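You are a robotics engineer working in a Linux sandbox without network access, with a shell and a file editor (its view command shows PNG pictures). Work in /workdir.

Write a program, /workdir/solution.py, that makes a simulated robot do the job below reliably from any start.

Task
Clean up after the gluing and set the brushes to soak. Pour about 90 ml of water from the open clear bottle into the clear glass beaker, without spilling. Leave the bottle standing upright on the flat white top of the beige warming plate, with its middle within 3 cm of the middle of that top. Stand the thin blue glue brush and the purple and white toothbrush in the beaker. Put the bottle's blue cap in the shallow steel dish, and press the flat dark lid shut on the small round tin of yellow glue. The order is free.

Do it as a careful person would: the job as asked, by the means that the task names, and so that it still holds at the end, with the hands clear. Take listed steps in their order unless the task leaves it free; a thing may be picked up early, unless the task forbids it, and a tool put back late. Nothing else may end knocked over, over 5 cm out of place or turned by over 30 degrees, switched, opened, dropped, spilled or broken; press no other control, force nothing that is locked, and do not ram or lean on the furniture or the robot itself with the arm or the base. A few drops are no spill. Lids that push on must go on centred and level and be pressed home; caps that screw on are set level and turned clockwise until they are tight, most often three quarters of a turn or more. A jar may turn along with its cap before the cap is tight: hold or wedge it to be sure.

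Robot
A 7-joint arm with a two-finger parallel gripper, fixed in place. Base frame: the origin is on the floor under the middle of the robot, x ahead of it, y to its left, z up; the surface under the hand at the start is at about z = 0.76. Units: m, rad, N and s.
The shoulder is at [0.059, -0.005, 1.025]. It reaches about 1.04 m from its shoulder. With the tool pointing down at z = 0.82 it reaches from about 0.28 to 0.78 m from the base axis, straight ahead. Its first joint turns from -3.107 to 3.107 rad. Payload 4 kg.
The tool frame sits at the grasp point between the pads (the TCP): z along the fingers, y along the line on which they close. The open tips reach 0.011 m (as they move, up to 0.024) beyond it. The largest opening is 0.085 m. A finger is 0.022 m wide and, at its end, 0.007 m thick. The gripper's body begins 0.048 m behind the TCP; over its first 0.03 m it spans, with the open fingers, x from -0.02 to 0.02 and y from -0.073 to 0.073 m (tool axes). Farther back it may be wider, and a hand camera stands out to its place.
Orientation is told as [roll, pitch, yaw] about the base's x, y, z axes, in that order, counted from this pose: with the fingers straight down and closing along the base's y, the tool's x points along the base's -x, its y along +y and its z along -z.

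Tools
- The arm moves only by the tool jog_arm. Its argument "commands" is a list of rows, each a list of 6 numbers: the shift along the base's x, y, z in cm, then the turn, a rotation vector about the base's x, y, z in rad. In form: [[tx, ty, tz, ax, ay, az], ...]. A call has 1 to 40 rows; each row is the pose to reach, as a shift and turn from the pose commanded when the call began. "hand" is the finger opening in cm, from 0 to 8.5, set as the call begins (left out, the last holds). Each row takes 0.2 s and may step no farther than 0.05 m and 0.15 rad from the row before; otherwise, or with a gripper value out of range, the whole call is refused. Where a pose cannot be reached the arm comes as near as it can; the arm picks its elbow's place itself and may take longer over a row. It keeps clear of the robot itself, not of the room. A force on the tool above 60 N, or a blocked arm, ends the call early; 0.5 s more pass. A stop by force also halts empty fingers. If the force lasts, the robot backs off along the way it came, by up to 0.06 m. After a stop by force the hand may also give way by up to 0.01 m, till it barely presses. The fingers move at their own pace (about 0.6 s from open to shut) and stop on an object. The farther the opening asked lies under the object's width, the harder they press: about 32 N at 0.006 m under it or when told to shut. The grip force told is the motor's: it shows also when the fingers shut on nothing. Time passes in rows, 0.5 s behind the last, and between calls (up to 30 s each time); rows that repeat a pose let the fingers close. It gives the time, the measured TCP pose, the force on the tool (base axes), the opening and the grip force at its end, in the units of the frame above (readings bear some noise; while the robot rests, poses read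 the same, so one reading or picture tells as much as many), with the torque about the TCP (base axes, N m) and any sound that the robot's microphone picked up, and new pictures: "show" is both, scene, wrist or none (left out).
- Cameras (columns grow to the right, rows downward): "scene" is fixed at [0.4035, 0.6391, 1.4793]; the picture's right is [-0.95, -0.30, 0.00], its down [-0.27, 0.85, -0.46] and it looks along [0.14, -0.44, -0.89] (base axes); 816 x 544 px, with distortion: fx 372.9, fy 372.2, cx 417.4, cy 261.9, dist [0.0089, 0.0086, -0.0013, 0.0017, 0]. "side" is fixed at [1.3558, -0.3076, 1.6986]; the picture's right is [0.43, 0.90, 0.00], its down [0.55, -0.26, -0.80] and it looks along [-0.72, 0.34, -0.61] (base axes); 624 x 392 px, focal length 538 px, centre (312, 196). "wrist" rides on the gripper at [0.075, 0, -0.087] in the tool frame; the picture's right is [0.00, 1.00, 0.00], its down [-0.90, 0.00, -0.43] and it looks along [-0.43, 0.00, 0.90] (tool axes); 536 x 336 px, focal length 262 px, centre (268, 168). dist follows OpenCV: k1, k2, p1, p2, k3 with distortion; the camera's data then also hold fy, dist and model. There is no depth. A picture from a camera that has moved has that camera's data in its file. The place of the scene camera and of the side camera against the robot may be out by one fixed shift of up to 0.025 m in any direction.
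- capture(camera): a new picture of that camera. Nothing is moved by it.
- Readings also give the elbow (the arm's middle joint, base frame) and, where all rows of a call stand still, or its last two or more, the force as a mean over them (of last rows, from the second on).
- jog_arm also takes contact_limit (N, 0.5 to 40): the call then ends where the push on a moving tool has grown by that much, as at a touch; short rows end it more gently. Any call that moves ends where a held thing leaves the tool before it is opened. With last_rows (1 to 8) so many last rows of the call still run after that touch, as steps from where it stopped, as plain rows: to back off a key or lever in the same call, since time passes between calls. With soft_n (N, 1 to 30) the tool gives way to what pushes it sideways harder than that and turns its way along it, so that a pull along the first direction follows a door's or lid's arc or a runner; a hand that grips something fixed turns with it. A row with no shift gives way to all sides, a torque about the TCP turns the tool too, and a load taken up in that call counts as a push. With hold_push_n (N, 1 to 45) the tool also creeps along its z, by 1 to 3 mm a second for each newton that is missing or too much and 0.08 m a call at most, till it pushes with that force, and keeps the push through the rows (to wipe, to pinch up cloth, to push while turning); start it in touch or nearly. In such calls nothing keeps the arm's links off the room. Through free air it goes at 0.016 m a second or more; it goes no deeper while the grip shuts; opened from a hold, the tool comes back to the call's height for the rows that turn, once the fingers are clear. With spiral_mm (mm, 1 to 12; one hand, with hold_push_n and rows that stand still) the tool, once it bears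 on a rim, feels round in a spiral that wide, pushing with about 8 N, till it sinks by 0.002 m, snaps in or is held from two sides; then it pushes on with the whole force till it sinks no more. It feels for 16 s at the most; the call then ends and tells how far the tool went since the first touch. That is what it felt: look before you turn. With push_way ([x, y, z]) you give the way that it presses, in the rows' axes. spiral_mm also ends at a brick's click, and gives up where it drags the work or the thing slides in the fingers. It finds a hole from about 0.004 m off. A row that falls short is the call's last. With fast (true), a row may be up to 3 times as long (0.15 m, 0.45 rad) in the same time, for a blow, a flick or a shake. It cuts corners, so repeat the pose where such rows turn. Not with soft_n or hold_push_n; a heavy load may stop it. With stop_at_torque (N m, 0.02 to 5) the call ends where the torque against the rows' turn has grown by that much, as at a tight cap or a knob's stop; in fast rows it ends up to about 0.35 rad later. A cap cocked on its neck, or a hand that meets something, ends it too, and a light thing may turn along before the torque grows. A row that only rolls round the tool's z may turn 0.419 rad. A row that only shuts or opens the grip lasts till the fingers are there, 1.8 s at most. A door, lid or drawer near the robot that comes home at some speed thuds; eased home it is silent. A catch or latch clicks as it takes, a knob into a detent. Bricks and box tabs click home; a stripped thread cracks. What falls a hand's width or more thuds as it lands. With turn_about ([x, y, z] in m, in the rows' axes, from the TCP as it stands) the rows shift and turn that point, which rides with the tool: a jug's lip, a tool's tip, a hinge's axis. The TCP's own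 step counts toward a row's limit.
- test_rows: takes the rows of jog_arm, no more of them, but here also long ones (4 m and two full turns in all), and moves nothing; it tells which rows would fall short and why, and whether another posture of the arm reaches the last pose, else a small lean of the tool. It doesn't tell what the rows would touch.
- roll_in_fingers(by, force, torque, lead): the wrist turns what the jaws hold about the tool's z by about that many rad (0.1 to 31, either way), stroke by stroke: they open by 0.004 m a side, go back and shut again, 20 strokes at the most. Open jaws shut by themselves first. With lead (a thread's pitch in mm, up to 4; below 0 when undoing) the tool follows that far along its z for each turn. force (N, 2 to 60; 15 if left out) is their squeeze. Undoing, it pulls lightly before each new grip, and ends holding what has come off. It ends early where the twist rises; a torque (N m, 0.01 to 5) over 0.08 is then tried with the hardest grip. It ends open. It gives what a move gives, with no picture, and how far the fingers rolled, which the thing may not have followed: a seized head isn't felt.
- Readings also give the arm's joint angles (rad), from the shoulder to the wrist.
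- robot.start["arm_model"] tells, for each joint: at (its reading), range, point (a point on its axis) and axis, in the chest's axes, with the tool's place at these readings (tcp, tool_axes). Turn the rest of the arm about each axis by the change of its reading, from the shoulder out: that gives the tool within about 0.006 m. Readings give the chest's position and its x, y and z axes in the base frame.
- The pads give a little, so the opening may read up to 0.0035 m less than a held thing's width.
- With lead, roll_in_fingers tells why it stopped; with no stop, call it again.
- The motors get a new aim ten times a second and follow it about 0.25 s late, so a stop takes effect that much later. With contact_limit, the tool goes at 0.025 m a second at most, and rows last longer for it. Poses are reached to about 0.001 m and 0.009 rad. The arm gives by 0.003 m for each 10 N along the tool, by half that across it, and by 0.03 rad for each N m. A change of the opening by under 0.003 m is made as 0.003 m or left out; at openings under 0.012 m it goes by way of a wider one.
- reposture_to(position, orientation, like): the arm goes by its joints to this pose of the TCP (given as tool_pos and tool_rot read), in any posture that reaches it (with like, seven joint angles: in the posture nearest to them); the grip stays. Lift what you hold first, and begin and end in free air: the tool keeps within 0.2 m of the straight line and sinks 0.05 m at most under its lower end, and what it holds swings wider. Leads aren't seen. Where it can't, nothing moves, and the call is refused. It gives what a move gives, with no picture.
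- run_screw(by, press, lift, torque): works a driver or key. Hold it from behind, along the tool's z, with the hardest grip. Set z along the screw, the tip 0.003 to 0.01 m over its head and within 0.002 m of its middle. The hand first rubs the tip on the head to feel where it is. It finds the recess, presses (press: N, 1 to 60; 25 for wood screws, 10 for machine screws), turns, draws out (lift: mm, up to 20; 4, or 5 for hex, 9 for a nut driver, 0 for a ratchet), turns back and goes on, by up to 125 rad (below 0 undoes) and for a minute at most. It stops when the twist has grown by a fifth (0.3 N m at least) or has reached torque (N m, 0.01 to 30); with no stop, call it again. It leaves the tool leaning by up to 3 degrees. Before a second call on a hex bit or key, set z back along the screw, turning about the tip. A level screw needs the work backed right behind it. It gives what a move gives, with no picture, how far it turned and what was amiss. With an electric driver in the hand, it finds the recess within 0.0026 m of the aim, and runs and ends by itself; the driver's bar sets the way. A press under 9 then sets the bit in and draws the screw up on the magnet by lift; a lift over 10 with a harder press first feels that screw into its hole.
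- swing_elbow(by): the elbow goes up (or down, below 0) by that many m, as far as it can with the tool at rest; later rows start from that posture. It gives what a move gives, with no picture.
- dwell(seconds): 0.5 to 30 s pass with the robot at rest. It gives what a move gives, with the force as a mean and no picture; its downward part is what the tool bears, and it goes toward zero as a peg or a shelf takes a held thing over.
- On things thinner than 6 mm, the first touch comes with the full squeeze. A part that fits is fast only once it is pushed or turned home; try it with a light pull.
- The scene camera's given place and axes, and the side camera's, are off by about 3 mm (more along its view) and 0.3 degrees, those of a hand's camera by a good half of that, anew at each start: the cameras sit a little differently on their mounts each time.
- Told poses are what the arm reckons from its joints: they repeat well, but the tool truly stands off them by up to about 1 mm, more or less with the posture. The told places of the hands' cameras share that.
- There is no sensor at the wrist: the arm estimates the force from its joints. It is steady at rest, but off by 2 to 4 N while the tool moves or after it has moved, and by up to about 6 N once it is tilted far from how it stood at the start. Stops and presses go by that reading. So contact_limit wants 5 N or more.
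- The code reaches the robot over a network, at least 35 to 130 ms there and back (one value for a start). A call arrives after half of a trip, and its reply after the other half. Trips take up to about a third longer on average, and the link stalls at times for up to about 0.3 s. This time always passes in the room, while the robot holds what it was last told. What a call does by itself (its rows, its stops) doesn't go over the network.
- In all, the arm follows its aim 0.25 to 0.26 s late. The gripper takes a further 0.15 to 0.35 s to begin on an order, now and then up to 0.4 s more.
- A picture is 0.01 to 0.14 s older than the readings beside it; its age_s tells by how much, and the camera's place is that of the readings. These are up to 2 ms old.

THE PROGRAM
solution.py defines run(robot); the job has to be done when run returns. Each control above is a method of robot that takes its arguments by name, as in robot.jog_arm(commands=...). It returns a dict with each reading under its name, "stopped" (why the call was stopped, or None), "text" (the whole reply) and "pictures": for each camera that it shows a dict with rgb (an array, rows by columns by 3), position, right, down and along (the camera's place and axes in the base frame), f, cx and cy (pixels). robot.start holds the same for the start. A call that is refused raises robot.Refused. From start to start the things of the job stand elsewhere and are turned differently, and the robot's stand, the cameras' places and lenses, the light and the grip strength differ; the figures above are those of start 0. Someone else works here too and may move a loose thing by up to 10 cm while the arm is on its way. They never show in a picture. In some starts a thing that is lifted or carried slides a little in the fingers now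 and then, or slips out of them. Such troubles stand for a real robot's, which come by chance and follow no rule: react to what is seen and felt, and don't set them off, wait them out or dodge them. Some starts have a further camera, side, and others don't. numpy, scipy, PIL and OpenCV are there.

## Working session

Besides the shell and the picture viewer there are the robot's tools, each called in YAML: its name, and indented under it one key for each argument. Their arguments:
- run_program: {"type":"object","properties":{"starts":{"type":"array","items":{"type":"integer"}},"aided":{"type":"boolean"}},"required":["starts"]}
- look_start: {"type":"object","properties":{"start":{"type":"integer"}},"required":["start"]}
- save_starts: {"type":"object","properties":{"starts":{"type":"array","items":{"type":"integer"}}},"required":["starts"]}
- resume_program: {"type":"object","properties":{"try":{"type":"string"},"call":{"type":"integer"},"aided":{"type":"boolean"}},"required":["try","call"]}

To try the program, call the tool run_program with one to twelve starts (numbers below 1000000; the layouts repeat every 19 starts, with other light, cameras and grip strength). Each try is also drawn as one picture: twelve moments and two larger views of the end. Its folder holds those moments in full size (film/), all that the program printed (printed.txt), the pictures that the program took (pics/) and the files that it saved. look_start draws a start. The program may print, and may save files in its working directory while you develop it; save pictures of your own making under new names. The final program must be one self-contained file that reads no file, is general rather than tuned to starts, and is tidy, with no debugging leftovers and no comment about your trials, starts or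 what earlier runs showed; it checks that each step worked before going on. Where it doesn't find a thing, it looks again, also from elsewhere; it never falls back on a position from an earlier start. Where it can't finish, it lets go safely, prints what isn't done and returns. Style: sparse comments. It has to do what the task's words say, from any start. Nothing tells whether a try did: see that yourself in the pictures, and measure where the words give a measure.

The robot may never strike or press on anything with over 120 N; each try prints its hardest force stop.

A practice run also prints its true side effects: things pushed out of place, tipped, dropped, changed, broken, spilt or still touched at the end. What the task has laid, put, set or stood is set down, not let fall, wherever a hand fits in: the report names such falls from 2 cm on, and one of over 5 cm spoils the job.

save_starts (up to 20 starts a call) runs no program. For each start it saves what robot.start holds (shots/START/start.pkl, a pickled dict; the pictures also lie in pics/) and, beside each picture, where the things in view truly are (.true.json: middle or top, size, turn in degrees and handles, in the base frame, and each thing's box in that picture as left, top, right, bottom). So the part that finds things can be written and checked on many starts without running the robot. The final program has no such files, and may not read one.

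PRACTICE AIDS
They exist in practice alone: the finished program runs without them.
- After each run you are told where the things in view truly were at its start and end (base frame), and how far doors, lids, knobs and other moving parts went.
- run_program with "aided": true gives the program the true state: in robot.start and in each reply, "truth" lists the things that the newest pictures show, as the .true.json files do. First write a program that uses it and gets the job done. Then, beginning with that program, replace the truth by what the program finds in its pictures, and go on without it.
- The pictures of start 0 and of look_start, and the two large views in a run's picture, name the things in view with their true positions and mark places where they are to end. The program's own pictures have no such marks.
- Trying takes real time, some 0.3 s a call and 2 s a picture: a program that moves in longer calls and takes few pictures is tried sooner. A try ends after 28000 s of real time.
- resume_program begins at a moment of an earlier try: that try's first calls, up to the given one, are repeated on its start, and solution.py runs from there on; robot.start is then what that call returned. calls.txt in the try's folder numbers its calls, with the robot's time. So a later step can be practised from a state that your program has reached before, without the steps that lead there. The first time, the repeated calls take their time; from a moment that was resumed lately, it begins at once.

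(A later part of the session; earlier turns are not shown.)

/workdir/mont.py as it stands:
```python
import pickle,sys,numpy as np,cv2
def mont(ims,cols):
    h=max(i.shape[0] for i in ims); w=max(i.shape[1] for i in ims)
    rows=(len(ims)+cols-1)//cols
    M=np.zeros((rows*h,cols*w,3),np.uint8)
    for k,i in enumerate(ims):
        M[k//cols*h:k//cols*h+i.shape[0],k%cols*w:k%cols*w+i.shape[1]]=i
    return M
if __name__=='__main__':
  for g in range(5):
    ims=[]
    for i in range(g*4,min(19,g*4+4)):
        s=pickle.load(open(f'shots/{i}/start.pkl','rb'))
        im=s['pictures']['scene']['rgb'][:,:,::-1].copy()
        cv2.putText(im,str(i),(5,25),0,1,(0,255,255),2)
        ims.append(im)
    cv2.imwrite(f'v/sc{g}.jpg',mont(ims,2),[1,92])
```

run_program:
  starts: [75000,75001,75002,75003,75004,75005,75006,75007,75008,75009,75010,75011]

```text
start 75000: the program ran to its end; ended at 566 s after 294 calls; force stops 0; side effects: none; picture: runs/035_start75000/film.png
truly, at the start (base frame, m): rinse bottle middle [0.303, -0.398, 0.828], turned -129.0 degrees; lab beaker middle [0.272, -0.188, 0.807], turned -107.0 degrees; warming plate top [0.547, -0.53, 0.834], turned -90.0 degrees; glue brush middle [0.589, -0.134, 0.766], turned -17.0 degrees; toothbrush middle [0.34, 0.04, 0.765], turned 0.0 degrees; cap middle [0.48, 0.02, 0.773], turned -90.0 degrees; screw dish middle [0.435, -0.1, 0.774], turned -90.0 degrees; tin of ultraviolet glue middle [0.771, 0.025, 0.77], turned -119.0 degrees; cell charger plug middle [0.268, -0.3, 0.865], turned 90.0 degrees; cell charger cord middle [0.353, -0.318, 0.775]; glue tin lid middle [0.5, -0.21, 0.764], turned -90.0 degrees; warming plate plug middle [0.268, -0.5, 0.865], turned 90.0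 degrees; tool pot middle [0.605, -0.212, 0.809], turned -90.0 degrees; cell charger middle [0.547, -0.33, 0.774], turned 90.0 degrees; cell charger key middle [0.598, -0.297, 0.786], slid to -0.0 (shut 0.0, open 0.002); alcohol dish middle [0.61, -0.02, 0.844], slid to -0.0 (shut 0.0, open 0.007)
truly, at the end (base frame, m): rinse bottle middle [0.548, -0.528, 0.902], turned -7.0 degrees; lab beaker middle [0.272, -0.188, 0.807], turned -107.0 degrees; warming plate top [0.547, -0.53, 0.834], turned -90.0 degrees; glue brush middle [0.264, -0.192, 0.825], turned 41.0 degrees; toothbrush middle [0.261, -0.213, 0.847], turned 41.0 degrees; cap middle [0.435, -0.101, 0.782], turned 135.0 degrees; screw dish middle [0.435, -0.1, 0.774], turned -90.0 degrees; tin of ultraviolet glue middle [0.774, 0.021, 0.77], turned -121.0 degrees; cell charger plug middle [0.268, -0.3, 0.865], turned 90.0 degrees; cell charger cord middle [0.353, -0.318, 0.775]; black wiping cloth middle [0.395, 0.153, 0.772], its own corners [[0.333, 0.18, 0.764], [0.344, 0.129, 0.782], [0.438, 0.119, 0.791], [0.46, 0.143, 0.76]], 36% lying open; warming plate plug middle [0.268, -0.5, 0.865], turned 90.0 degrees; alcohol dish middle [0.61, -0.02, 0.844], slid to -0.0 (shut 0.0, open 0.007)
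truly, parts that move: cell charger key slides from 0 (shut) to 2 (open) mm: -0 at the start, -0 to -0 on the way, -0 at the end; alcohol dish slides from 0 (shut) to 7 (open) mm: -0 at the start, -0 to -0 on the way, -0 at the end; flex cable end turns from -100 (shut) to 100 (open) degrees: -0 at the start, -0 to -0 on the way, -0 at the end; warming plate key slides from 0 (shut) to 2 (open) mm: -0 at the start, -0 to -0 on the way, -0 at the end; warming plate dial turns from -90 (shut) to 90 (open) degrees: -90 at the start, -90 to -90 on the way, -90 at the end; screen cleaner spray trigger turns from 0 (shut) to 20 (open) degrees: -0 at the start, -0 to -0 on the way, -0 at the end; ultraviolet box lid turns from 0 (shut) to 100 (open) degrees: -0 at the start, -0 to -0 on the way, -0 at the end
The job is done.

start 75001: the program ran to its end; ended at 510 s after 267 calls; force stops 0; side effects: none; picture: runs/035_start75001/film.png
truly, at the start (base frame, m): rinse bottle middle [0.385, -0.215, 0.828], turned -118.0 degrees; lab beaker middle [0.295, 0.12, 0.807], turned -135.0 degrees; warming plate top [0.547, -0.33, 0.834], turned -90.0 degrees; glue brush middle [0.595, 0.1, 0.766], turned 13.0 degrees; toothbrush middle [0.339, 0.266, 0.765], turned -4.0 degrees; cap middle [0.48, 0.22, 0.773], turned -90.0 degrees; screw dish middle [0.435, 0.1, 0.774], turned -90.0 degrees; tin of ultraviolet glue middle [0.815, 0.188, 0.77], turned -60.0 degrees; alcohol dish middle [0.61, 0.18, 0.844], slid to -0.0 (shut 0.0, open 0.007); cell charger plug middle [0.268, -0.1, 0.865], turned 90.0 degrees; glue tin lid middle [0.5, -0.01, 0.764], turned -90.0 degrees; alcohol dispenser middle [0.61, 0.18, 0.797], turned -90.0 degrees; tool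 pot middle [0.605, -0.012, 0.809], turned -90.0 degrees; cell charger cord middle [0.353, -0.118, 0.775]; cell charger key middle [0.598, -0.097, 0.786], slid to -0.0 (shut 0.0, open 0.002); black wiping cloth middle [0.395, 0.352, 0.772], its own corners [[0.333, 0.38, 0.764], [0.344, 0.329, 0.782], [0.438, 0.319, 0.791], [0.46, 0.343, 0.76]], 36% lying open
truly, at the end (base frame, m): rinse bottle middle [0.55, -0.331, 0.902], turned -67.0 degrees; lab beaker middle [0.295, 0.12, 0.807], turned -135.0 degrees; warming plate top [0.547, -0.33, 0.834], turned -90.0 degrees; glue brush middle [0.285, 0.117, 0.825], turned -28.0 degrees; toothbrush middle [0.28, 0.14, 0.848], turned -33.0 degrees; cap middle [0.436, 0.1, 0.782], turned 150.0 degrees; screw dish middle [0.435, 0.1, 0.774], turned -90.0 degrees; tin of ultraviolet glue middle [0.817, 0.184, 0.77], turned -60.0 degrees; cell charger plug middle [0.268, -0.1, 0.865], turned 90.0 degrees; black wiping cloth middle [0.395, 0.352, 0.772], its own corners [[0.333, 0.38, 0.764], [0.344, 0.329, 0.782], [0.438, 0.319, 0.791], [0.46, 0.343, 0.76]], 36% lying open; alcohol dish middle [0.61, 0.18, 0.844], slid to -0.0 (shut 0.0, open 0.007); cell charger cord middle [0.353, -0.118, 0.775]; alcohol dispenser middle [0.61, 0.18, 0.797], turned -90.0 degrees
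truly, parts that move: alcohol dish slides from 0 (shut) to 7 (open) mm: -0 at the start, -0 to -0 on the way, -0 at the end; cell charger key slides from 0 (shut) to 2 (open) mm: -0 at the start, -0 to -0 on the way, -0 at the end; warming plate dial turns from -90 (shut) to 90 (open) degrees: -90 at the start, -90 to -90 on the way, -90 at the end; ultraviolet box lid turns from 0 (shut) to 100 (open) degrees: -0 at the start, -0 to -0 on the way, -0 at the end; flex cable end turns from -100 (shut) to 100 (open) degrees: -0 at the start, -0 to -0 on the way, -0 at the end; warming plate key slides from 0 (shut) to 2 (open) mm: -0 at the start, -0 to -0 on the way, -0 at the end; screen cleaner spray trigger turns from 0 (shut) to 20 (open) degrees: -0 at the start, -0 to -0 on the way, -0 at the end; ultraviolet lamp box key slides from 0 (shut) to 2 (open) mm: -0 at the start, -0 to -0 on the way, -0 at the end
The job is done.

start 75002: the program ran to its end; ended at 594 s after 303 calls; force stops 0; side effects: none; picture: runs/035_start75002/film.png
truly, at the start (base frame, m): rinse bottle middle [0.326, 0.062, 0.828], turned -62.0 degrees; lab beaker middle [0.33, 0.221, 0.807], turned -178.0 degrees; warming plate top [0.597, -0.28, 0.834], turned -90.0 degrees; glue brush middle [0.765, 0.251, 0.766], turned -132.0 degrees; toothbrush middle [0.39, 0.29, 0.765], turned 0.0 degrees; cap middle [0.53, 0.27, 0.773], turned -90.0 degrees; screw dish middle [0.443, 0.049, 0.774], turned 9.0 degrees; tin of ultraviolet glue middle [0.766, -0.011, 0.77], turned 38.0 degrees; cell charger plug middle [0.318, -0.05, 0.865], turned 90.0 degrees; black wiping cloth middle [0.445, 0.402, 0.772], its own corners [[0.383, 0.43, 0.764], [0.394, 0.379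, 0.782], [0.488, 0.369, 0.791], [0.51, 0.393, 0.76]], 36% lying open
truly, at the end (base frame, m): rinse bottle middle [0.598, -0.279, 0.902], turned -8.0 degrees; lab beaker middle [0.33, 0.221, 0.807], turned -178.0 degrees; warming plate top [0.597, -0.28, 0.834], turned -90.0 degrees; glue brush middle [0.321, 0.224, 0.825], turned -56.0 degrees; toothbrush middle [0.323, 0.245, 0.847], turned -56.0 degrees; cap middle [0.445, 0.05, 0.782], turned 135.0 degrees; screw dish middle [0.443, 0.049, 0.774], turned 9.0 degrees; tin of ultraviolet glue middle [0.768, -0.007, 0.77], turned 37.0 degrees; cell charger plug middle [0.318, -0.05, 0.865], turned 90.0 degrees; black wiping cloth middle [0.445, 0.402, 0.772], its own corners [[0.383, 0.43, 0.764], [0.394, 0.379, 0.782], [0.488, 0.369, 0.791], [0.51, 0.393, 0.76]], 36% lying open; cell charger cord middle [0.403, -0.069, 0.775]
truly, parts that move: alcohol dish slides from 0 (shut) to 7 (open) mm: -0 at the start, -0 to -0 on the way, -0 at the end; cell charger key slides from 0 (shut) to 2 (open) mm: -0 at the start, -0 to -0 on the way, -0 at the end; ultraviolet box lid turns from 0 (shut) to 100 (open) degrees: -0 at the start, -0 to -0 on the way, -0 at the end; warming plate dial turns from -90 (shut) to 90 (open) degrees: -90 at the start, -90 to -90 on the way, -90 at the end; warming plate key slides from 0 (shut) to 2 (open) mm: -0 at the start, -0 to -0 on the way, -0 at the end; screen cleaner spray trigger turns from 0 (shut) to 20 (open) degrees: -0 at the start, -0 to -0 on the way, -0 at the end; ultraviolet lamp box key slides from 0 (shut) to 2 (open) mm: -0 at the start, -0 to -0 on the way, -0 at the end
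The job is done.

start 75003: the program ran to its end; ended at 534 s after 293 calls; force stops 0; side effects: none; picture: runs/035_start75003/film.png
truly, at the start (base frame, m): rinse bottle middle [0.306, 0.19, 0.828], turned 71.0 degrees; lab beaker middle [0.269, 0.357, 0.807], turned -60.0 degrees; warming plate top [0.547, -0.13, 0.834], turned -90.0 degrees; glue brush middle [0.584, 0.278, 0.766], turned 0.0 degrees; toothbrush middle [0.34, 0.44, 0.765], turned 0.0 degrees; cap middle [0.48, 0.42, 0.773], turned -90.0 degrees; screw dish middle [0.394, 0.312, 0.774], turned -105.0 degrees; tin of ultraviolet glue middle [0.76, 0.137, 0.77], turned -55.0 degrees; cell charger plug middle [0.268, 0.1, 0.865], turned 90.0 degrees; cell charger cord middle [0.353, 0.082, 0.775]; warming plate plug middle [0.268, -0.1, 0.865], turned 90.0 degrees; glue tin lid middle [0.5, 0.19, 0.764], turned -90.0 degrees
truly, at the end (base frame, m): rinse bottle middle [0.548, -0.129, 0.902], turned -96.0 degrees; lab beaker middle [0.269, 0.357, 0.807], turned -60.0 degrees; warming plate top [0.547, -0.13, 0.834], turned -90.0 degrees; glue brush middle [0.265, 0.363, 0.824], turned -19.0 degrees; toothbrush middle [0.245, 0.354, 0.848], turned -16.0 degrees; cap middle [0.395, 0.311, 0.782], turned 75.0 degrees; screw dish middle [0.394, 0.312, 0.774], turned -105.0 degrees; tin of ultraviolet glue middle [0.76, 0.133, 0.77], turned -54.0 degrees; cell charger plug middle [0.268, 0.1, 0.865], turned 90.0 degrees; cell charger cord middle [0.353, 0.082, 0.775]; black wiping cloth middle [0.395, 0.552, 0.772], its own corners [[0.333, 0.58, 0.764], [0.344, 0.529, 0.782], [0.438, 0.519, 0.791], [0.46, 0.543, 0.76]], 36% lying open
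truly, parts that move: alcohol dish slides from 0 (shut) to 7 (open) mm: -0 at the start, -0 to -0 on the way, -0 at the end; cell charger key slides from 0 (shut) to 2 (open) mm: -0 at the start, -0 to -0 on the way, -0 at the end; warming plate dial turns from -90 (shut) to 90 (open) degrees: -90 at the start, -90 to -90 on the way, -90 at the end; ultraviolet box lid turns from 0 (shut) to 100 (open) degrees: -0 at the start, -0 to -0 on the way, -0 at the end; screen cleaner spray trigger turns from 0 (shut) to 20 (open) degrees: -0 at the start, -0 to -0 on the way, -0 at the end; warming plate key slides from 0 (shut) to 2 (open) mm: -0 at the start, -0 to -0 on the way, -0 at the end; ultraviolet lamp box key slides from 0 (shut) to 2 (open) mm: -0 at the start, -0 to -0 on the way, -0 at the end
shut the tin: the arm was stopped on its way
The job is done.

start 75004: the program ran to its end; ended at 571 s after 285 calls; force stops 0; side effects: none; picture: runs/035_start75004/film.png
truly, at the start (base frame, m): rinse bottle middle [0.345, 0.227, 0.828], turned -66.0 degrees; lab beaker middle [0.235, 0.367, 0.807], turned 164.0 degrees; warming plate top [0.497, -0.08, 0.834], turned -90.0 degrees; glue brush middle [0.631, 0.4, 0.766], turned -103.0 degrees; toothbrush middle [0.287, 0.499, 0.765], turned -177.0 degrees; cap middle [0.43, 0.47, 0.773], turned -90.0 degrees; screw dish middle [0.365, 0.381, 0.774], turned -94.0 degrees; tin of ultraviolet glue middle [0.725, 0.298, 0.77], turned 72.0 degrees; cell charger plug middle [0.218, 0.15, 0.865], turned 90.0 degrees
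truly, at the end (base frame, m): rinse bottle middle [0.498, -0.078, 0.902], turned -155.0 degrees; lab beaker middle [0.235, 0.367, 0.807], turned 164.0 degrees; warming plate top [0.497, -0.08, 0.834], turned -90.0 degrees; glue brush middle [0.228, 0.374, 0.825], turned -20.0 degrees; toothbrush middle [0.208, 0.367, 0.847], turned -20.0 degrees; cap middle [0.364, 0.381, 0.782], turned 75.0 degrees; screw dish middle [0.365, 0.381, 0.774], turned -94.0 degrees; tin of ultraviolet glue middle [0.73, 0.298, 0.77], turned 70.0 degrees; cell charger plug middle [0.218, 0.15, 0.865], turned 90.0 degrees; cell charger cord middle [0.303, 0.132, 0.775]; warming plate plug middle [0.218, -0.05, 0.865], turned 90.0 degrees; black wiping cloth middle [0.345, 0.602, 0.772], its own corners [[0.283, 0.63, 0.764], [0.294, 0.579, 0.782], [0.388, 0.569, 0.791], [0.41, 0.593, 0.76]], 36% lying open
truly, parts that move: alcohol dish slides from 0 (shut) to 7 (open) mm: -0 at the start, -0 to -0 on the way, -0 at the end; cell charger key slides from 0 (shut) to 2 (open) mm: -0 at the start, -0 to -0 on the way, -0 at the end; warming plate key slides from 0 (shut) to 2 (open) mm: -0 at the start, -0 to -0 on the way, -0 at the end; warming plate dial turns from -90 (shut) to 90 (open) degrees: -90 at the start, -90 to -90 on the way, -90 at the end; ultraviolet box lid turns from 0 (shut) to 100 (open) degrees: -0 at the start, -0 to -0 on the way, -0 at the end; screen cleaner spray trigger turns from 0 (shut) to 20 (open) degrees: -0 at the start, -0 to -0 on the way, -0 at the end; ultraviolet lamp box key slides from 0 (shut) to 2 (open) mm: -0 at the start, -0 to -0 on the way, -0 at the end
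The job is done.

start 75005: the program ran to its end; ended at 526 s after 283 calls; force stops 0; side effects: none; picture: runs/035_start75005/film.png
truly, at the start (base frame, m): rinse bottle middle [0.225, 0.214, 0.828], turned -115.0 degrees; lab beaker middle [0.254, 0.345, 0.807], turned 69.0 degrees; warming plate top [0.497, -0.13, 0.834], turned -90.0 degrees; glue brush middle [0.546, 0.294, 0.766], turned -13.0 degrees; toothbrush middle [0.29, 0.44, 0.765], turned 0.0 degrees; cap middle [0.43, 0.42, 0.773], turned -90.0 degrees; screw dish middle [0.385, 0.3, 0.774], turned -90.0 degrees; tin of ultraviolet glue middle [0.659, 0.194, 0.77], turned 85.0 degrees; cell charger plug middle [0.218, 0.1, 0.865], turned 90.0 degrees; black wiping cloth middle [0.345, 0.552, 0.772], its own corners [[0.283, 0.58, 0.764], [0.294, 0.529, 0.782], [0.388, 0.519, 0.791], [0.41, 0.543, 0.76]], 36% lying open; alcohol dish middle [0.56, 0.38, 0.844], slid to -0.0 (shut 0.0, open 0.007)
truly, at the end (base frame, m): rinse bottle middle [0.497, -0.13, 0.902], turned 99.0 degrees; lab beaker middle [0.254, 0.345, 0.807], turned 69.0 degrees; warming plate top [0.497, -0.13, 0.834], turned -90.0 degrees; glue brush middle [0.249, 0.351, 0.824], turned -18.0 degrees; toothbrush middle [0.276, 0.333, 0.847], turned 167.0 degrees; cap middle [0.385, 0.3, 0.782], turned -150.0 degrees; screw dish middle [0.385, 0.3, 0.774], turned -90.0 degrees; tin of ultraviolet glue middle [0.657, 0.198, 0.77], turned 86.0 degrees; cell charger plug middle [0.218, 0.1, 0.865], turned 90.0 degrees; black wiping cloth middle [0.345, 0.552, 0.772], its own corners [[0.283, 0.58, 0.764], [0.294, 0.529, 0.782], [0.388, 0.519, 0.791], [0.41, 0.543, 0.76]], 36% lying open; cell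 charger cord middle [0.303, 0.082, 0.775]; alcohol dish middle [0.56, 0.38, 0.844], slid to -0.0 (shut 0.0, open 0.007)
truly, parts that move: alcohol dish slides from 0 (shut) to 7 (open) mm: -0 at the start, -0 to -0 on the way, -0 at the end; cell charger key slides from 0 (shut) to 2 (open) mm: -0 at the start, -0 to -0 on the way, -0 at the end; warming plate dial turns from -90 (shut) to 90 (open) degrees: -90 at the start, -90 to -90 on the way, -90 at the end; ultraviolet box lid turns from 0 (shut) to 100 (open) degrees: -0 at the start, -0 to -0 on the way, -0 at the end; screen cleaner spray trigger turns from 0 (shut) to 20 (open) degrees: -0 at the start, -0 to -0 on the way, -0 at the end; warming plate key slides from 0 (shut) to 2 (open) mm: -0 at the start, -0 to -0 on the way, -0 at the end; ultraviolet lamp box key slides from 0 (shut) to 2 (open) mm: -0 at the start, -0 to -0 on the way, -0 at the end
pour the water: the bottle has slid in the fingers
The job is done.

start 75006: the program ran to its end; ended at 558 s after 289 calls; force stops 0; side effects: none; picture: runs/035_start75006/film.png
truly, at the start (base frame, m): rinse bottle middle [0.294, 0.208, 0.828], turned 48.0 degrees; lab beaker middle [0.293, 0.346, 0.807], turned -147.0 degrees; warming plate top [0.547, -0.13, 0.834], turned -90.0 degrees; glue brush middle [0.679, 0.373, 0.766], turned -89.0 degrees; toothbrush middle [0.351, 0.471, 0.765], turned -9.0 degrees; cap middle [0.48, 0.42, 0.773], turned -90.0 degrees; screw dish middle [0.439, 0.318, 0.774], turned -82.0 degrees; tin of ultraviolet glue middle [0.801, 0.138, 0.77], turned 84.0 degrees; cell charger plug middle [0.268, 0.1, 0.865], turned 90.0 degrees; warming plate plug middle [0.268, -0.1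, 0.865], turned 90.0 degrees; cell charger cord middle [0.353, 0.082, 0.775]; glue tin lid middle [0.5, 0.19, 0.764], turned -90.0 degrees; cell charger middle [0.547, 0.07, 0.774], turned 90.0 degrees; cell charger key middle [0.598, 0.103, 0.786], slid to -0.0 (shut 0.0, open 0.002); warming plate cord middle [0.358, -0.119, 0.774]; tool pot middle [0.605, 0.188, 0.809], turned -90.0 degrees
truly, at the end (base frame, m): rinse bottle middle [0.546, -0.13, 0.902], turned 137.0 degrees; lab beaker middle [0.293, 0.346, 0.807], turned -147.0 degrees; warming plate top [0.547, -0.13, 0.834], turned -90.0 degrees; glue brush middle [0.297, 0.34, 0.824], turned 159.0 degrees; toothbrush middle [0.272, 0.361, 0.847], turned -20.0 degrees; cap middle [0.439, 0.317, 0.782], turned -30.0 degrees; screw dish middle [0.439, 0.318, 0.774], turned -82.0 degrees; tin of ultraviolet glue middle [0.801, 0.134, 0.77], turned 83.0 degrees; cell charger plug middle [0.268, 0.1, 0.865], turned 90.0 degrees; cell charger cord middle [0.353, 0.082, 0.775]; black wiping cloth middle [0.395, 0.552, 0.772], its own corners [[0.333, 0.58, 0.764], [0.344, 0.529, 0.782], [0.438, 0.519, 0.791], [0.46, 0.543, 0.76]], 36% lying open
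truly, parts that move: cell charger key slides from 0 (shut) to 2 (open) mm: -0 at the start, -0 to -0 on the way, -0 at the end; alcohol dish slides from 0 (shut) to 7 (open) mm: -0 at the start, -0 to -0 on the way, -0 at the end; warming plate dial turns from -90 (shut) to 90 (open) degrees: -90 at the start, -90 to -90 on the way, -90 at the end; ultraviolet box lid turns from 0 (shut) to 100 (open) degrees: -0 at the start, -0 to -0 on the way, -0 at the end; screen cleaner spray trigger turns from 0 (shut) to 20 (open) degrees: -0 at the start, -0 to -0 on the way, -0 at the end; warming plate key slides from 0 (shut) to 2 (open) mm: -0 at the start, -0 to -0 on the way, -0 at the end; ultraviolet lamp box key slides from 0 (shut) to 2 (open) mm: -0 at the start, -0 to -0 on the way, -0 at the end
The job is done.

start 75007: the program ran to its end; ended at 534 s after 282 calls; force stops 0; side effects: none; picture: runs/035_start75007/film.png
truly, at the start (base frame, m): rinse bottle middle [0.345, -0.004, 0.828], turned -102.0 degrees; lab beaker middle [0.273, 0.325, 0.807], turned 81.0 degrees; warming plate top [0.547, -0.33, 0.834], turned -90.0 degrees; glue brush middle [0.53, 0.121, 0.766], turned -84.0 degrees; toothbrush middle [0.34, 0.24, 0.765], turned 0.0 degrees; cap middle [0.48, 0.22, 0.773], turned -90.0 degrees; screw dish middle [0.348, 0.146, 0.774], turned 92.0 degrees; tin of ultraviolet glue middle [0.796, 0.219, 0.77], turned 61.0 degrees; cell charger plug middle [0.268, -0.1, 0.865], turned 90.0 degrees; warming plate plug middle [0.268, -0.3, 0.865], turned 90.0 degrees; cell charger cord middle [0.353, -0.118, 0.775]; warming plate middle [0.547, -0.33, 0.797], turned 90.0 degrees; cell charger middle [0.547, -0.13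, 0.774], turned 90.0 degrees; warming plate cord middle [0.358, -0.319, 0.774]; cell charger key middle [0.598, -0.097, 0.786], slid to -0.0 (shut 0.0, open 0.002); glue tin lid middle [0.5, -0.01, 0.764], turned -90.0 degrees
truly, at the end (base frame, m): rinse bottle middle [0.549, -0.331, 0.902], turned -92.0 degrees; lab beaker middle [0.273, 0.325, 0.807], turned 81.0 degrees; warming plate top [0.547, -0.33, 0.834], turned -90.0 degrees; glue brush middle [0.274, 0.32, 0.824], turned 113.0 degrees; toothbrush middle [0.258, 0.347, 0.847], turned -33.0 degrees; cap middle [0.347, 0.146, 0.782], turned -45.0 degrees; screw dish middle [0.348, 0.146, 0.774], turned 92.0 degrees; tin of ultraviolet glue middle [0.8, 0.216, 0.77], turned 63.0 degrees; black wiping cloth middle [0.395, 0.352, 0.772], its own corners [[0.333, 0.38, 0.764], [0.344, 0.329, 0.782], [0.438, 0.319, 0.791], [0.46, 0.343, 0.76]], 36% lying open; teal screwdriver middle [0.399, 0.555, 0.768], turned 13.0 degrees
truly, parts that move: cell charger key slides from 0 (shut) to 2 (open) mm: -0 at the start, -0 to -0 on the way, -0 at the end; alcohol dish slides from 0 (shut) to 7 (open) mm: -0 at the start, -0 to -0 on the way, -0 at the end; ultraviolet box lid turns from 0 (shut) to 100 (open) degrees: -0 at the start, -0 to -0 on the way, -0 at the end; warming plate dial turns from -90 (shut) to 90 (open) degrees: -90 at the start, -90 to -90 on the way, -90 at the end; flex cable end turns from -100 (shut) to 100 (open) degrees: -0 at the start, -0 to -0 on the way, -0 at the end; screen cleaner spray trigger turns from 0 (shut) to 20 (open) degrees: -0 at the start, -0 to -0 on the way, -0 at the end; warming plate key slides from 0 (shut) to 2 (open) mm: -0 at the start, -0 to -0 on the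 way, -0 at the end; ultraviolet lamp box key slides from 0 (shut) to 2 (open) mm: -0 at the start, -0 to -0 on the way, -0 at the end
The job is done.

start 75008: the program ran to its end; ended at 572 s after 285 calls; force stops 0; side effects: none; picture: runs/035_start75008/film.png
truly, at the start (base frame, m): rinse bottle middle [0.333, 0.265, 0.828], turned 54.0 degrees; lab beaker middle [0.249, 0.466, 0.807], turned 63.0 degrees; warming plate top [0.497, -0.03, 0.834], turned -90.0 degrees; glue brush middle [0.498, 0.446, 0.766], turned -98.0 degrees; toothbrush middle [0.29, 0.54, 0.765], turned 0.0 degrees; cap middle [0.43, 0.52, 0.773], turned -90.0 degrees; screw dish middle [0.397, 0.411, 0.774], turned -4.0 degrees; tin of ultraviolet glue middle [0.747, 0.441, 0.77], turned -9.0 degrees; warming plate key middle [0.564, 0.048, 0.793], slid to -0.0 (shut 0.0, open 0.002); warming plate middle [0.497, -0.03, 0.797], turned 90.0 degrees; cell charger middle [0.497, 0.17, 0.774], turned 90.0 degrees; cell charger plug middle [0.218, 0.2, 0.865], turned 90.0 degrees; warming plate plug middle [0.218, 0.0, 0.865], turned 90.0 degrees; cell charger key middle [0.548, 0.203, 0.786], slid to -0.0 (shut 0.0, open 0.002); warming plate dial middle [0.57, -0.008, 0.791], turned to -90.0 degrees (shut -90.0, open 90.0); cell charger cord middle [0.303, 0.182, 0.775]
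truly, at the end (base frame, m): rinse bottle middle [0.498, -0.03, 0.902], turned -7.0 degrees; lab beaker middle [0.249, 0.466, 0.807], turned 63.0 degrees; warming plate top [0.497, -0.03, 0.834], turned -90.0 degrees; glue brush middle [0.257, 0.473, 0.825], turned 174.0 degrees; toothbrush middle [0.273, 0.458, 0.847], turned 174.0 degrees; cap middle [0.397, 0.411, 0.782], turned -75.0 degrees; screw dish middle [0.397, 0.411, 0.774], turned -4.0 degrees; tin of ultraviolet glue middle [0.751, 0.438, 0.77], turned -8.0 degrees; cell charger plug middle [0.218, 0.2, 0.865], turned 90.0 degrees; cell charger cord middle [0.303, 0.182, 0.775]; black wiping cloth middle [0.345, 0.652, 0.772], its own corners [[0.283, 0.68, 0.764], [0.294, 0.629, 0.782], [0.388, 0.619, 0.791], [0.41, 0.643, 0.76]], 36% lying open; alcohol dish middle [0.56, 0.48, 0.844], slid to -0.0 (shut 0.0, open 0.007)
truly, parts that move: warming plate key slides from 0 (shut) to 2 (open) mm: -0 at the start, -0 to -0 on the way, -0 at the end; cell charger key slides from 0 (shut) to 2 (open) mm: -0 at the start, -0 to -0 on the way, -0 at the end; warming plate dial turns from -90 (shut) to 90 (open) degrees: -90 at the start, -90 to -90 on the way, -90 at the end; alcohol dish slides from 0 (shut) to 7 (open) mm: -0 at the start, -0 to -0 on the way, -0 at the end; ultraviolet box lid turns from 0 (shut) to 100 (open) degrees: -0 at the start, -0 to -0 on the way, -0 at the end; screen cleaner spray trigger turns from 0 (shut) to 20 (open) degrees: -0 at the start, -0 to -0 on the way, -0 at the end; ultraviolet lamp box key slides from 0 (shut) to 2 (open) mm: -0 at the start, -0 to -0 on the way, -0 at the end
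The job is done.

start 75009: the program ran to its end; ended at 864 s after 592 calls; force stops 0; side effects: none; picture: runs/035_start75009/film.png
truly, at the start (base frame, m): rinse bottle middle [0.267, 0.22, 0.828], turned -4.0 degrees; lab beaker middle [0.223, 0.407, 0.807], turned -60.0 degrees; warming plate top [0.497, -0.08, 0.834], turned -90.0 degrees; glue brush middle [0.716, 0.301, 0.766], turned 149.0 degrees; toothbrush middle [0.29, 0.49, 0.765], turned 0.0 degrees; cap middle [0.43, 0.47, 0.773], turned -90.0 degrees; screw dish middle [0.417, 0.373, 0.774], turned -97.0 degrees; tin of ultraviolet glue middle [0.769, 0.401, 0.77], turned -52.0 degrees; cell charger plug middle [0.218, 0.15, 0.865], turned 90.0 degrees
truly, at the end (base frame, m): rinse bottle middle [0.497, -0.079, 0.902], turned -127.0 degrees; lab beaker middle [0.223, 0.407, 0.807], turned -60.0 degrees; warming plate top [0.497, -0.08, 0.834], turned -90.0 degrees; glue brush middle [0.217, 0.405, 0.824], turned -15.0 degrees; toothbrush middle [0.205, 0.425, 0.848], turned -20.0 degrees; cap middle [0.417, 0.372, 0.782], turned -60.0 degrees; screw dish middle [0.417, 0.373, 0.774], turned -97.0 degrees; tin of ultraviolet glue middle [0.769, 0.401, 0.77], turned -52.0 degrees; cell charger plug middle [0.218, 0.15, 0.865], turned 90.0 degrees; glue tin lid middle [0.394, 0.328, 0.784], turned -82.0 degrees; black wiping cloth middle [0.345, 0.602, 0.772], its own corners [[0.283, 0.63, 0.764], [0.294, 0.579, 0.782], [0.388, 0.569, 0.791], [0.41, 0.593, 0.76]], 36% lying open; cell charger cord middle [0.303, 0.132, 0.775]
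truly, parts that move: alcohol dish slides from 0 (shut) to 7 (open) mm: -0 at the start, -0 to -0 on the way, -0 at the end; cell charger key slides from 0 (shut) to 2 (open) mm: -0 at the start, -0 to -0 on the way, -0 at the end; warming plate key slides from 0 (shut) to 2 (open) mm: -0 at the start, -0 to -0 on the way, -0 at the end; warming plate dial turns from -90 (shut) to 90 (open) degrees: -90 at the start, -90 to -90 on the way, -90 at the end; ultraviolet box lid turns from 0 (shut) to 100 (open) degrees: -0 at the start, -0 to -0 on the way, -0 at the end; ultraviolet lamp box key slides from 0 (shut) to 2 (open) mm: -0 at the start, -0 to -0 on the way, -0 at the end; screen cleaner spray trigger turns from 0 (shut) to 20 (open) degrees: -0 at the start, -0 to -0 on the way, -0 at the end
shut the tin: the arm was stopped on its way
shut the tin: the lid is nowhere to be seen
shut the tin: the lid is nowhere to be seen
shut the tin: the lid is nowhere to be seen
shut the tin: the lid is nowhere to be seen
shut the tin: the lid is nowhere to be seen
Not done: shut the tin

start 75010: the program ran to its end; ended at 600 s after 298 calls; force stops 0; side effects: none; picture: runs/035_start75010/film.png
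truly, at the start (base frame, m): rinse bottle middle [0.438, 0.184, 0.828], turned 114.0 degrees; lab beaker middle [0.318, 0.5, 0.807], turned -176.0 degrees; warming plate top [0.597, -0.13, 0.834], turned -90.0 degrees; glue brush middle [0.58, 0.321, 0.766], turned -84.0 degrees; toothbrush middle [0.39, 0.44, 0.765], turned 0.0 degrees; cap middle [0.53, 0.42, 0.773], turned -90.0 degrees; screw dish middle [0.486, 0.314, 0.774], turned 96.0 degrees; tin of ultraviolet glue middle [0.756, 0.129, 0.77], turned 133.0 degrees; cell charger plug middle [0.318, 0.1, 0.865], turned 90.0 degrees
truly, at the end (base frame, m): rinse bottle middle [0.599, -0.128, 0.902], turned 40.0 degrees; lab beaker middle [0.318, 0.5, 0.807], turned -176.0 degrees; warming plate top [0.597, -0.13, 0.834], turned -90.0 degrees; glue brush middle [0.325, 0.504, 0.824], turned 175.0 degrees; toothbrush middle [0.292, 0.504, 0.846], turned -22.0 degrees; cap middle [0.487, 0.314, 0.782], turned -135.0 degrees; screw dish middle [0.486, 0.314, 0.774], turned 96.0 degrees; tin of ultraviolet glue middle [0.756, 0.134, 0.77], turned 135.0 degrees; black wiping cloth middle [0.445, 0.553, 0.772], its own corners [[0.383, 0.58, 0.764], [0.394, 0.529, 0.782], [0.488, 0.519, 0.791], [0.51, 0.543, 0.76]], 36% lying open; teal screwdriver middle [0.449, 0.755, 0.768], turned 13.0 degrees
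truly, parts that move: cell charger key slides from 0 (shut) to 2 (open) mm: -0 at the start, -0 to -0 on the way, -0 at the end; warming plate dial turns from -90 (shut) to 90 (open) degrees: -90 at the start, -90 to -90 on the way, -90 at the end; ultraviolet box lid turns from 0 (shut) to 100 (open) degrees: -0 at the start, -0 to -0 on the way, -0 at the end; alcohol dish slides from 0 (shut) to 7 (open) mm: -0 at the start, -0 to -0 on the way, -0 at the end; warming plate key slides from 0 (shut) to 2 (open) mm: -0 at the start, -0 to -0 on the way, -0 at the end; screen cleaner spray trigger turns from 0 (shut) to 20 (open) degrees: -0 at the start, -0 to -0 on the way, -0 at the end; ultraviolet lamp box key slides from 0 (shut) to 2 (open) mm: -0 at the start, -0 to -0 on the way, -0 at the end
The job is done.

start 75011: the program ran to its end; ended at 568 s after 285 calls; force stops 0; side effects: none; picture: runs/035_start75011/film.png
truly, at the start (base frame, m): rinse bottle middle [0.295, -0.006, 0.828], turned 54.0 degrees; lab beaker middle [0.291, 0.249, 0.807], turned 52.0 degrees; warming plate top [0.547, -0.13, 0.834], turned -90.0 degrees; glue brush middle [0.735, 0.204, 0.766], turned -135.0 degrees; toothbrush middle [0.34, 0.44, 0.765], turned 0.0 degrees; cap middle [0.48, 0.42, 0.773], turned -90.0 degrees; screw dish middle [0.435, 0.3, 0.774], turned -90.0 degrees; tin of ultraviolet glue middle [0.699, 0.434, 0.77], turned -140.0 degrees; cell charger plug middle [0.268, 0.1, 0.865], turned 90.0 degrees; alcohol dish middle [0.61, 0.38, 0.844], slid to -0.0 (shut 0.0, open 0.007); glue tin lid middle [0.5, 0.19, 0.764], turned -90.0 degrees; cell charger cord middle [0.353, 0.082, 0.775]; tool pot middle [0.605, 0.188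, 0.809], turned -90.0 degrees
truly, at the end (base frame, m): rinse bottle middle [0.55, -0.128, 0.902], turned -96.0 degrees; lab beaker middle [0.291, 0.249, 0.807], turned 52.0 degrees; warming plate top [0.547, -0.13, 0.834], turned -90.0 degrees; glue brush middle [0.295, 0.244, 0.825], turned 135.0 degrees; toothbrush middle [0.277, 0.269, 0.847], turned -31.0 degrees; cap middle [0.435, 0.298, 0.782], turned 75.0 degrees; screw dish middle [0.435, 0.3, 0.774], turned -90.0 degrees; tin of ultraviolet glue middle [0.701, 0.432, 0.77], turned -140.0 degrees; cell charger plug middle [0.268, 0.1, 0.865], turned 90.0 degrees; cell charger cord middle [0.353, 0.082, 0.775]; black wiping cloth middle [0.395, 0.552, 0.772], its own corners [[0.333, 0.58, 0.764], [0.344, 0.529, 0.782], [0.438, 0.519, 0.791], [0.46, 0.543, 0.76]], 36% lying open; warming plate plug middle [0.268, -0.1, 0.865], turned 90.0 degrees; alcohol dish middle [0.61, 0.38, 0.844], slid to -0.0 (shut 0.0, open 0.007)
truly, parts that move: alcohol dish slides from 0 (shut) to 7 (open) mm: -0 at the start, -0 to -0 on the way, -0 at the end; cell charger key slides from 0 (shut) to 2 (open) mm: -0 at the start, -0 to -0 on the way, -0 at the end; warming plate dial turns from -90 (shut) to 90 (open) degrees: -90 at the start, -90 to -90 on the way, -90 at the end; ultraviolet box lid turns from 0 (shut) to 100 (open) degrees: -0 at the start, -0 to -0 on the way, -0 at the end; screen cleaner spray trigger turns from 0 (shut) to 20 (open) degrees: -0 at the start, -0 to -0 on the way, -0 at the end; warming plate key slides from 0 (shut) to 2 (open) mm: -0 at the start, -0 to -0 on the way, -0 at the end; ultraviolet lamp box key slides from 0 (shut) to 2 (open) mm: -0 at the start, -0 to -0 on the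 way, -0 at the end
The job is done.
```

```bash
cd /workdir; cat cv.py; sed -n 125,215p runs/035_start75009/calls.txt | tr '\n' ';'; ls runs/035_start75009; ls runs/035_start75009/pics | grep png | tr '\n' ' '
```

```text
"""cv.py RUN START cols scale call... : pictures of a clean run by call number"""
import sys,cv2,glob,json
from mont import mont
def pics(run,start):
    d=f'runs/{run}_start{start}'
    calls=[int(l.split()[0]) for l in open(d+'/calls.txt') if 'capture' in l]
    return dict(zip(calls,sorted(glob.glob(d+'/pics/*_wrist.png'),key=lambda f:int(f.split('/')[-1].split('_')[0]))[1:]))
if __name__=='__main__':
    P=pics(*sys.argv[1:3]); ims=[]; sc=float(sys.argv[4])
    for n in map(int,sys.argv[5:]):
        im=cv2.resize(cv2.imread(P[n]),None,fx=sc,fy=sc,interpolation=cv2.INTER_CUBIC); cv2.putText(im,str(n),(5,20),0,0.6,(0,255,255),1); ims.append(im)
    cv2.imwrite('v/s.jpg',mont(ims,int(sys.argv[3])),[1,93])
125 194.8 s jog_arm;126 198.9 s jog_arm;127 200.7 s jog_arm;128 200.7 s capture;129 202.3 s jog_arm;130 204.5 s jog_arm;131 206.7 s jog_arm;132 208.6 s jog_arm;133 210.0 s jog_arm;134 216.2 s reposture_to;135 216.3 s capture;136 217.9 s jog_arm;137 217.9 s capture;138 221.6 s jog_arm;139 227.2 s reposture_to;140 229.4 s jog_arm;141 229.4 s capture;142 231.7 s jog_arm;143 235.0 s jog_arm;144 237.2 s jog_arm;145 238.9 s jog_arm;146 241.1 s jog_arm;147 243.1 s jog_arm;148 244.4 s jog_arm;149 244.5 s capture;150 245.9 s jog_arm;151 247.1 s jog_arm;152 249.7 s jog_arm;153 251.9 s jog_arm;154 253.1 s jog_arm;155 254.4 s jog_arm;156 255.8 s jog_arm;157 257.9 s jog_arm;158 258.8 s jog_arm;159 261.1 s jog_arm;160 265.0 s reposture_to;161 265.1 s capture;162 266.7 s jog_arm;163 266.7 s capture;164 271.1 s jog_arm;165 276.2 s reposture_to;166 278.4 s jog_arm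;167 278.4 s capture;168 280.3 s jog_arm;169 283.6 s jog_arm;170 285.8 s jog_arm;171 287.5 s jog_arm;172 290.0 s jog_arm;173 292.8 s jog_arm;174 294.4 s jog_arm;175 296.5 s jog_arm;176 302.5 s reposture_to;177 302.6 s capture;178 304.2 s jog_arm;179 304.2 s capture;180 307.5 s reposture_to;181 307.5 s capture;182 309.2 s reposture_to;183 309.3 s capture;184 311.2 s reposture_to;185 311.3 s capture;186 312.9 s reposture_to;187 312.9 s capture;188 314.8 s reposture_to;189 314.8 s capture;190 317.1 s reposture_to;191 317.1 s capture;192 319.8 s reposture_to;193 319.9 s capture;194 321.6 s reposture_to;195 321.7 s capture;196 323.4 s reposture_to;197 323.5 s capture;198 325.9 s reposture_to;199 326.0 s capture;200 327.7 s reposture_to;201 327.8 s capture;202 330.1 s reposture_to;203 330.2 s capture;204 332.0 s reposture_to;205 332.0 s capture;206 334.0 s reposture_to;207 334.0 s capture;208 335.8 s reposture_to;209 335.8 s capture;210 337.4 s reposture_to;211 337.5 s capture;212 339.3 s reposture_to;213 339.3 s capture;214 341.1 s reposture_to;215 341.1 s capture;calls.txt
film
film.png
pics
printed.txt
solution.py
000_scene.png 000_side.png 000_wrist.png 003_wrist.png 005_wrist.png 007_wrist.png 010_wrist.png 012_wrist.png 014_wrist.png 017_wrist.png 019_wrist.png 021_wrist.png 024_wrist.png 026_wrist.png 028_wrist.png 031_wrist.png 033_wrist.png 035_wrist.png 038_wrist.png 040_wrist.png 042_wrist.png 045_wrist.png 047_wrist.png 053_wrist.png 055_wrist.png 062_wrist.png 066_wrist.png 070_wrist.png 072_wrist.png 074_wrist.png 076_wrist.png 079_wrist.png 081_wrist.png 083_wrist.png 085_wrist.png 088_wrist.png 090_wrist.png 092_wrist.png 094_wrist.png 097_wrist.png 099_wrist.png 101_wrist.png 103_wrist.png 105_wrist.png 108_wrist.png 110_wrist.png 112_wrist.png 114_wrist.png 116_wrist.png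 119_wrist.png 121_wrist.png 123_wrist.png 125_wrist.png 127_wrist.png 135_wrist.png 139_wrist.png 146_wrist.png 151_wrist.png 159_wrist.png 162_wrist.png 167_wrist.png 176_wrist.png 189_wrist.png 191_wrist.png 196_wrist.png 207_wrist.png 209_wrist.png 211_wrist.png 214_wrist.png 216_wrist.png 218_wrist.png 220_wrist.png 222_wrist.png 224_wrist.png 226_wrist.png 228_wrist.png 231_wrist.png 233_wrist.png 235_wrist.png 237_wrist.png 239_wrist.png 241_wrist.png 243_wrist.png 245_wrist.png 247_wrist.png 249_wrist.png 252_wrist.png 254_wrist.png 256_wrist.png 258_wrist.png 260_wrist.png 262_wrist.png 264_wrist.png 266_wrist.png 269_wrist.png 271_wrist.png 273_wrist.png 275_wrist.png 277_wrist.png 279_wrist.png 281_wrist.png 283_wrist.png 285_wrist.png 288_wrist.png 290_wrist.png 292_wrist.png 294_wrist.png 296_wrist.png 298_wrist.png 300_wrist.png 302_wrist.png 304_wrist.png 306_wrist.png 309_wrist.png 311_wrist.png 313_wrist.png 315_wrist.png 317_wrist.png 319_wrist.png 321_wrist.png 323_wrist.png 325_wrist.png 328_wrist.png 332_wrist.png 352_wrist.png 363_wrist.png 374_wrist.png 376_wrist.png 380_wrist.png 394_wrist.png 404_wrist.png 406_wrist.png 409_wrist.png 411_wrist.png 413_wrist.png 415_wrist.png 417_wrist.png 419_wrist.png 421_wrist.png 423_wrist.png 425_wrist.png 427_wrist.png 429_wrist.png 431_wrist.png 434_wrist.png 436_wrist.png 438_wrist.png 440_wrist.png 442_wrist.png 444_wrist.png 446_wrist.png 448_wrist.png 450_wrist.png 452_wrist.png 454_wrist.png 456_wrist.png 458_wrist.png 460_wrist.png 462_wrist.png 464_wrist.png 467_wrist.png 469_wrist.png 471_wrist.png 473_wrist.png 475_wrist.png 477_wrist.png 479_wrist.png 481_wrist.png 483_wrist.png 485_wrist.png 487_wrist.png 489_wrist.png 491_wrist.png 493_wrist.png 495_wrist.png 498_wrist.png 500_wrist.png 502_wrist.png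 504_wrist.png 506_wrist.png 508_wrist.png 510_wrist.png 512_wrist.png 514_wrist.png 516_wrist.png 518_wrist.png 520_wrist.png 522_wrist.png 524_wrist.png 526_wrist.png 528_wrist.png 530_wrist.png 533_wrist.png 535_wrist.png 537_wrist.png 539_wrist.png 541_wrist.png 543_wrist.png 545_wrist.png 547_wrist.png 549_wrist.png 551_wrist.png 553_wrist.png 555_wrist.png 557_wrist.png 559_wrist.png 561_wrist.png 564_wrist.png 566_wrist.png 568_wrist.png 570_wrist.png 572_wrist.png 574_wrist.png 576_wrist.png 578_wrist.png 580_wrist.png 582_wrist.png 584_wrist.png 586_wrist.png 588_wrist.png 590_wrist.png 592_wrist.png 594_wrist.png 596_wrist.png 598_wrist.png 600_wrist.png 602_wrist.png 605_wrist.png 607_wrist.png 609_wrist.png 611_wrist.png 613_wrist.png 615_wrist.png 617_wrist.png 619_wrist.png 621_wrist.png 623_wrist.png 625_wrist.png 627_wrist.png 629_wrist.png 631_wrist.png 633_wrist.png 636_wrist.png 638_wrist.png 640_wrist.png 642_wrist.png 
```

View /workdir/runs/035_start75009/film.png

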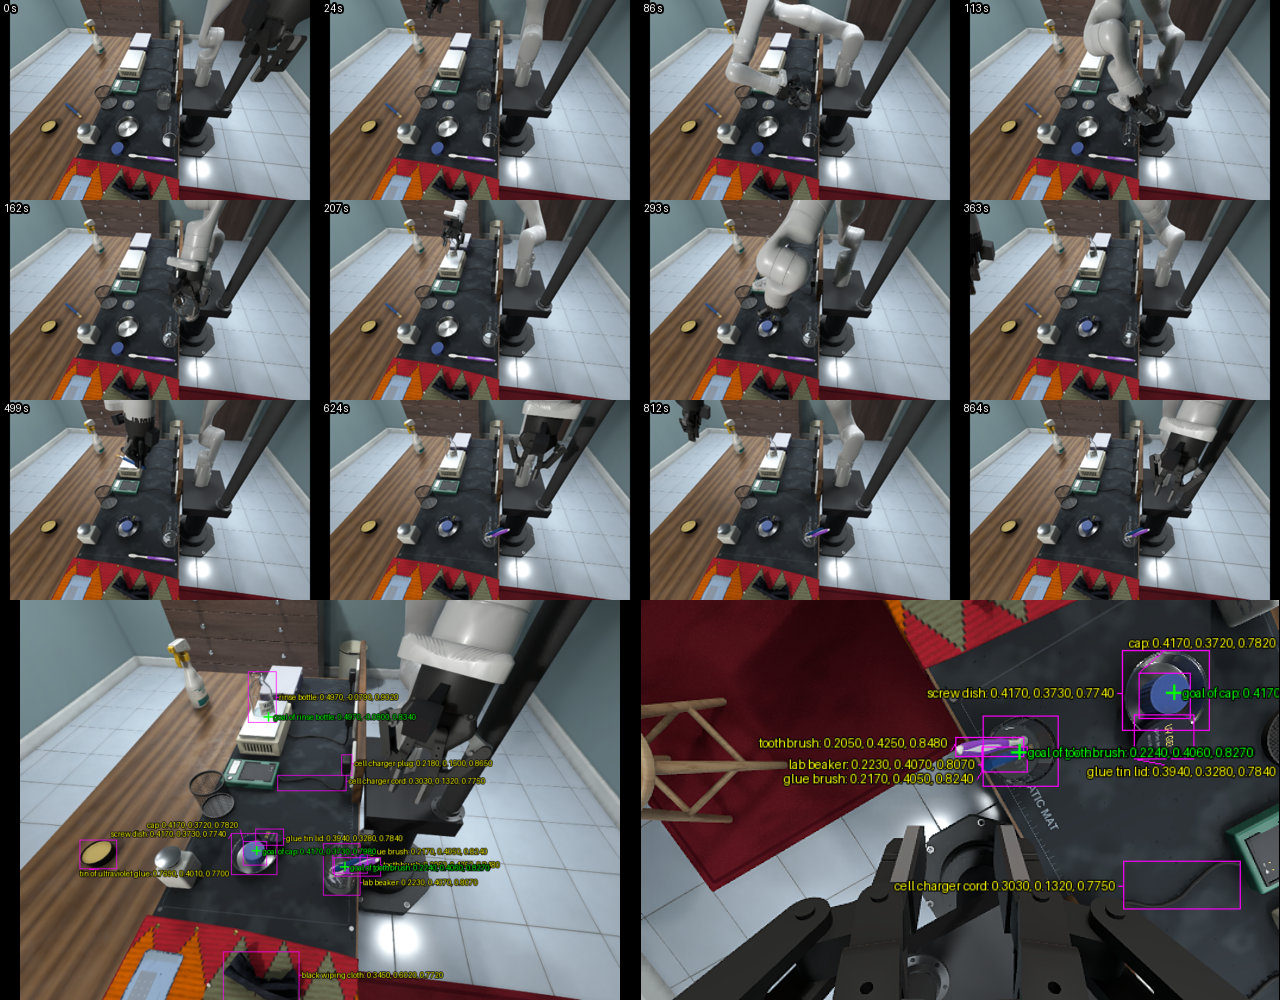

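```bash
cd /workdir && python3 cv.py 035 75009 3 1 167 177 179 181 183 185 187 189 191; cat runs/035_start75009/printed.txt; sed -n 165,180p runs/035_start75003/calls.txt | tr '\n' ';'
```

```text
shut the tin: the arm was stopped on its way
shut the tin: the lid is nowhere to be seen
shut the tin: the lid is nowhere to be seen
shut the tin: the lid is nowhere to be seen
shut the tin: the lid is nowhere to be seen
shut the tin: the lid is nowhere to be seen
Not done: shut the tin
165 283.2 s capture;166 284.8 s jog_arm;167 284.9 s capture;168 289.0 s jog_arm;169 293.6 s reposture_to;170 295.8 s jog_arm;171 295.9 s capture;172 297.7 s jog_arm;173 301.1 s jog_arm;174 303.3 s jog_arm;175 305.1 s jog_arm;176 307.2 s jog_arm;177 309.4 s jog_arm;178 315.6 s reposture_to;179 315.7 s capture;180 317.3 s jog_arm;
```

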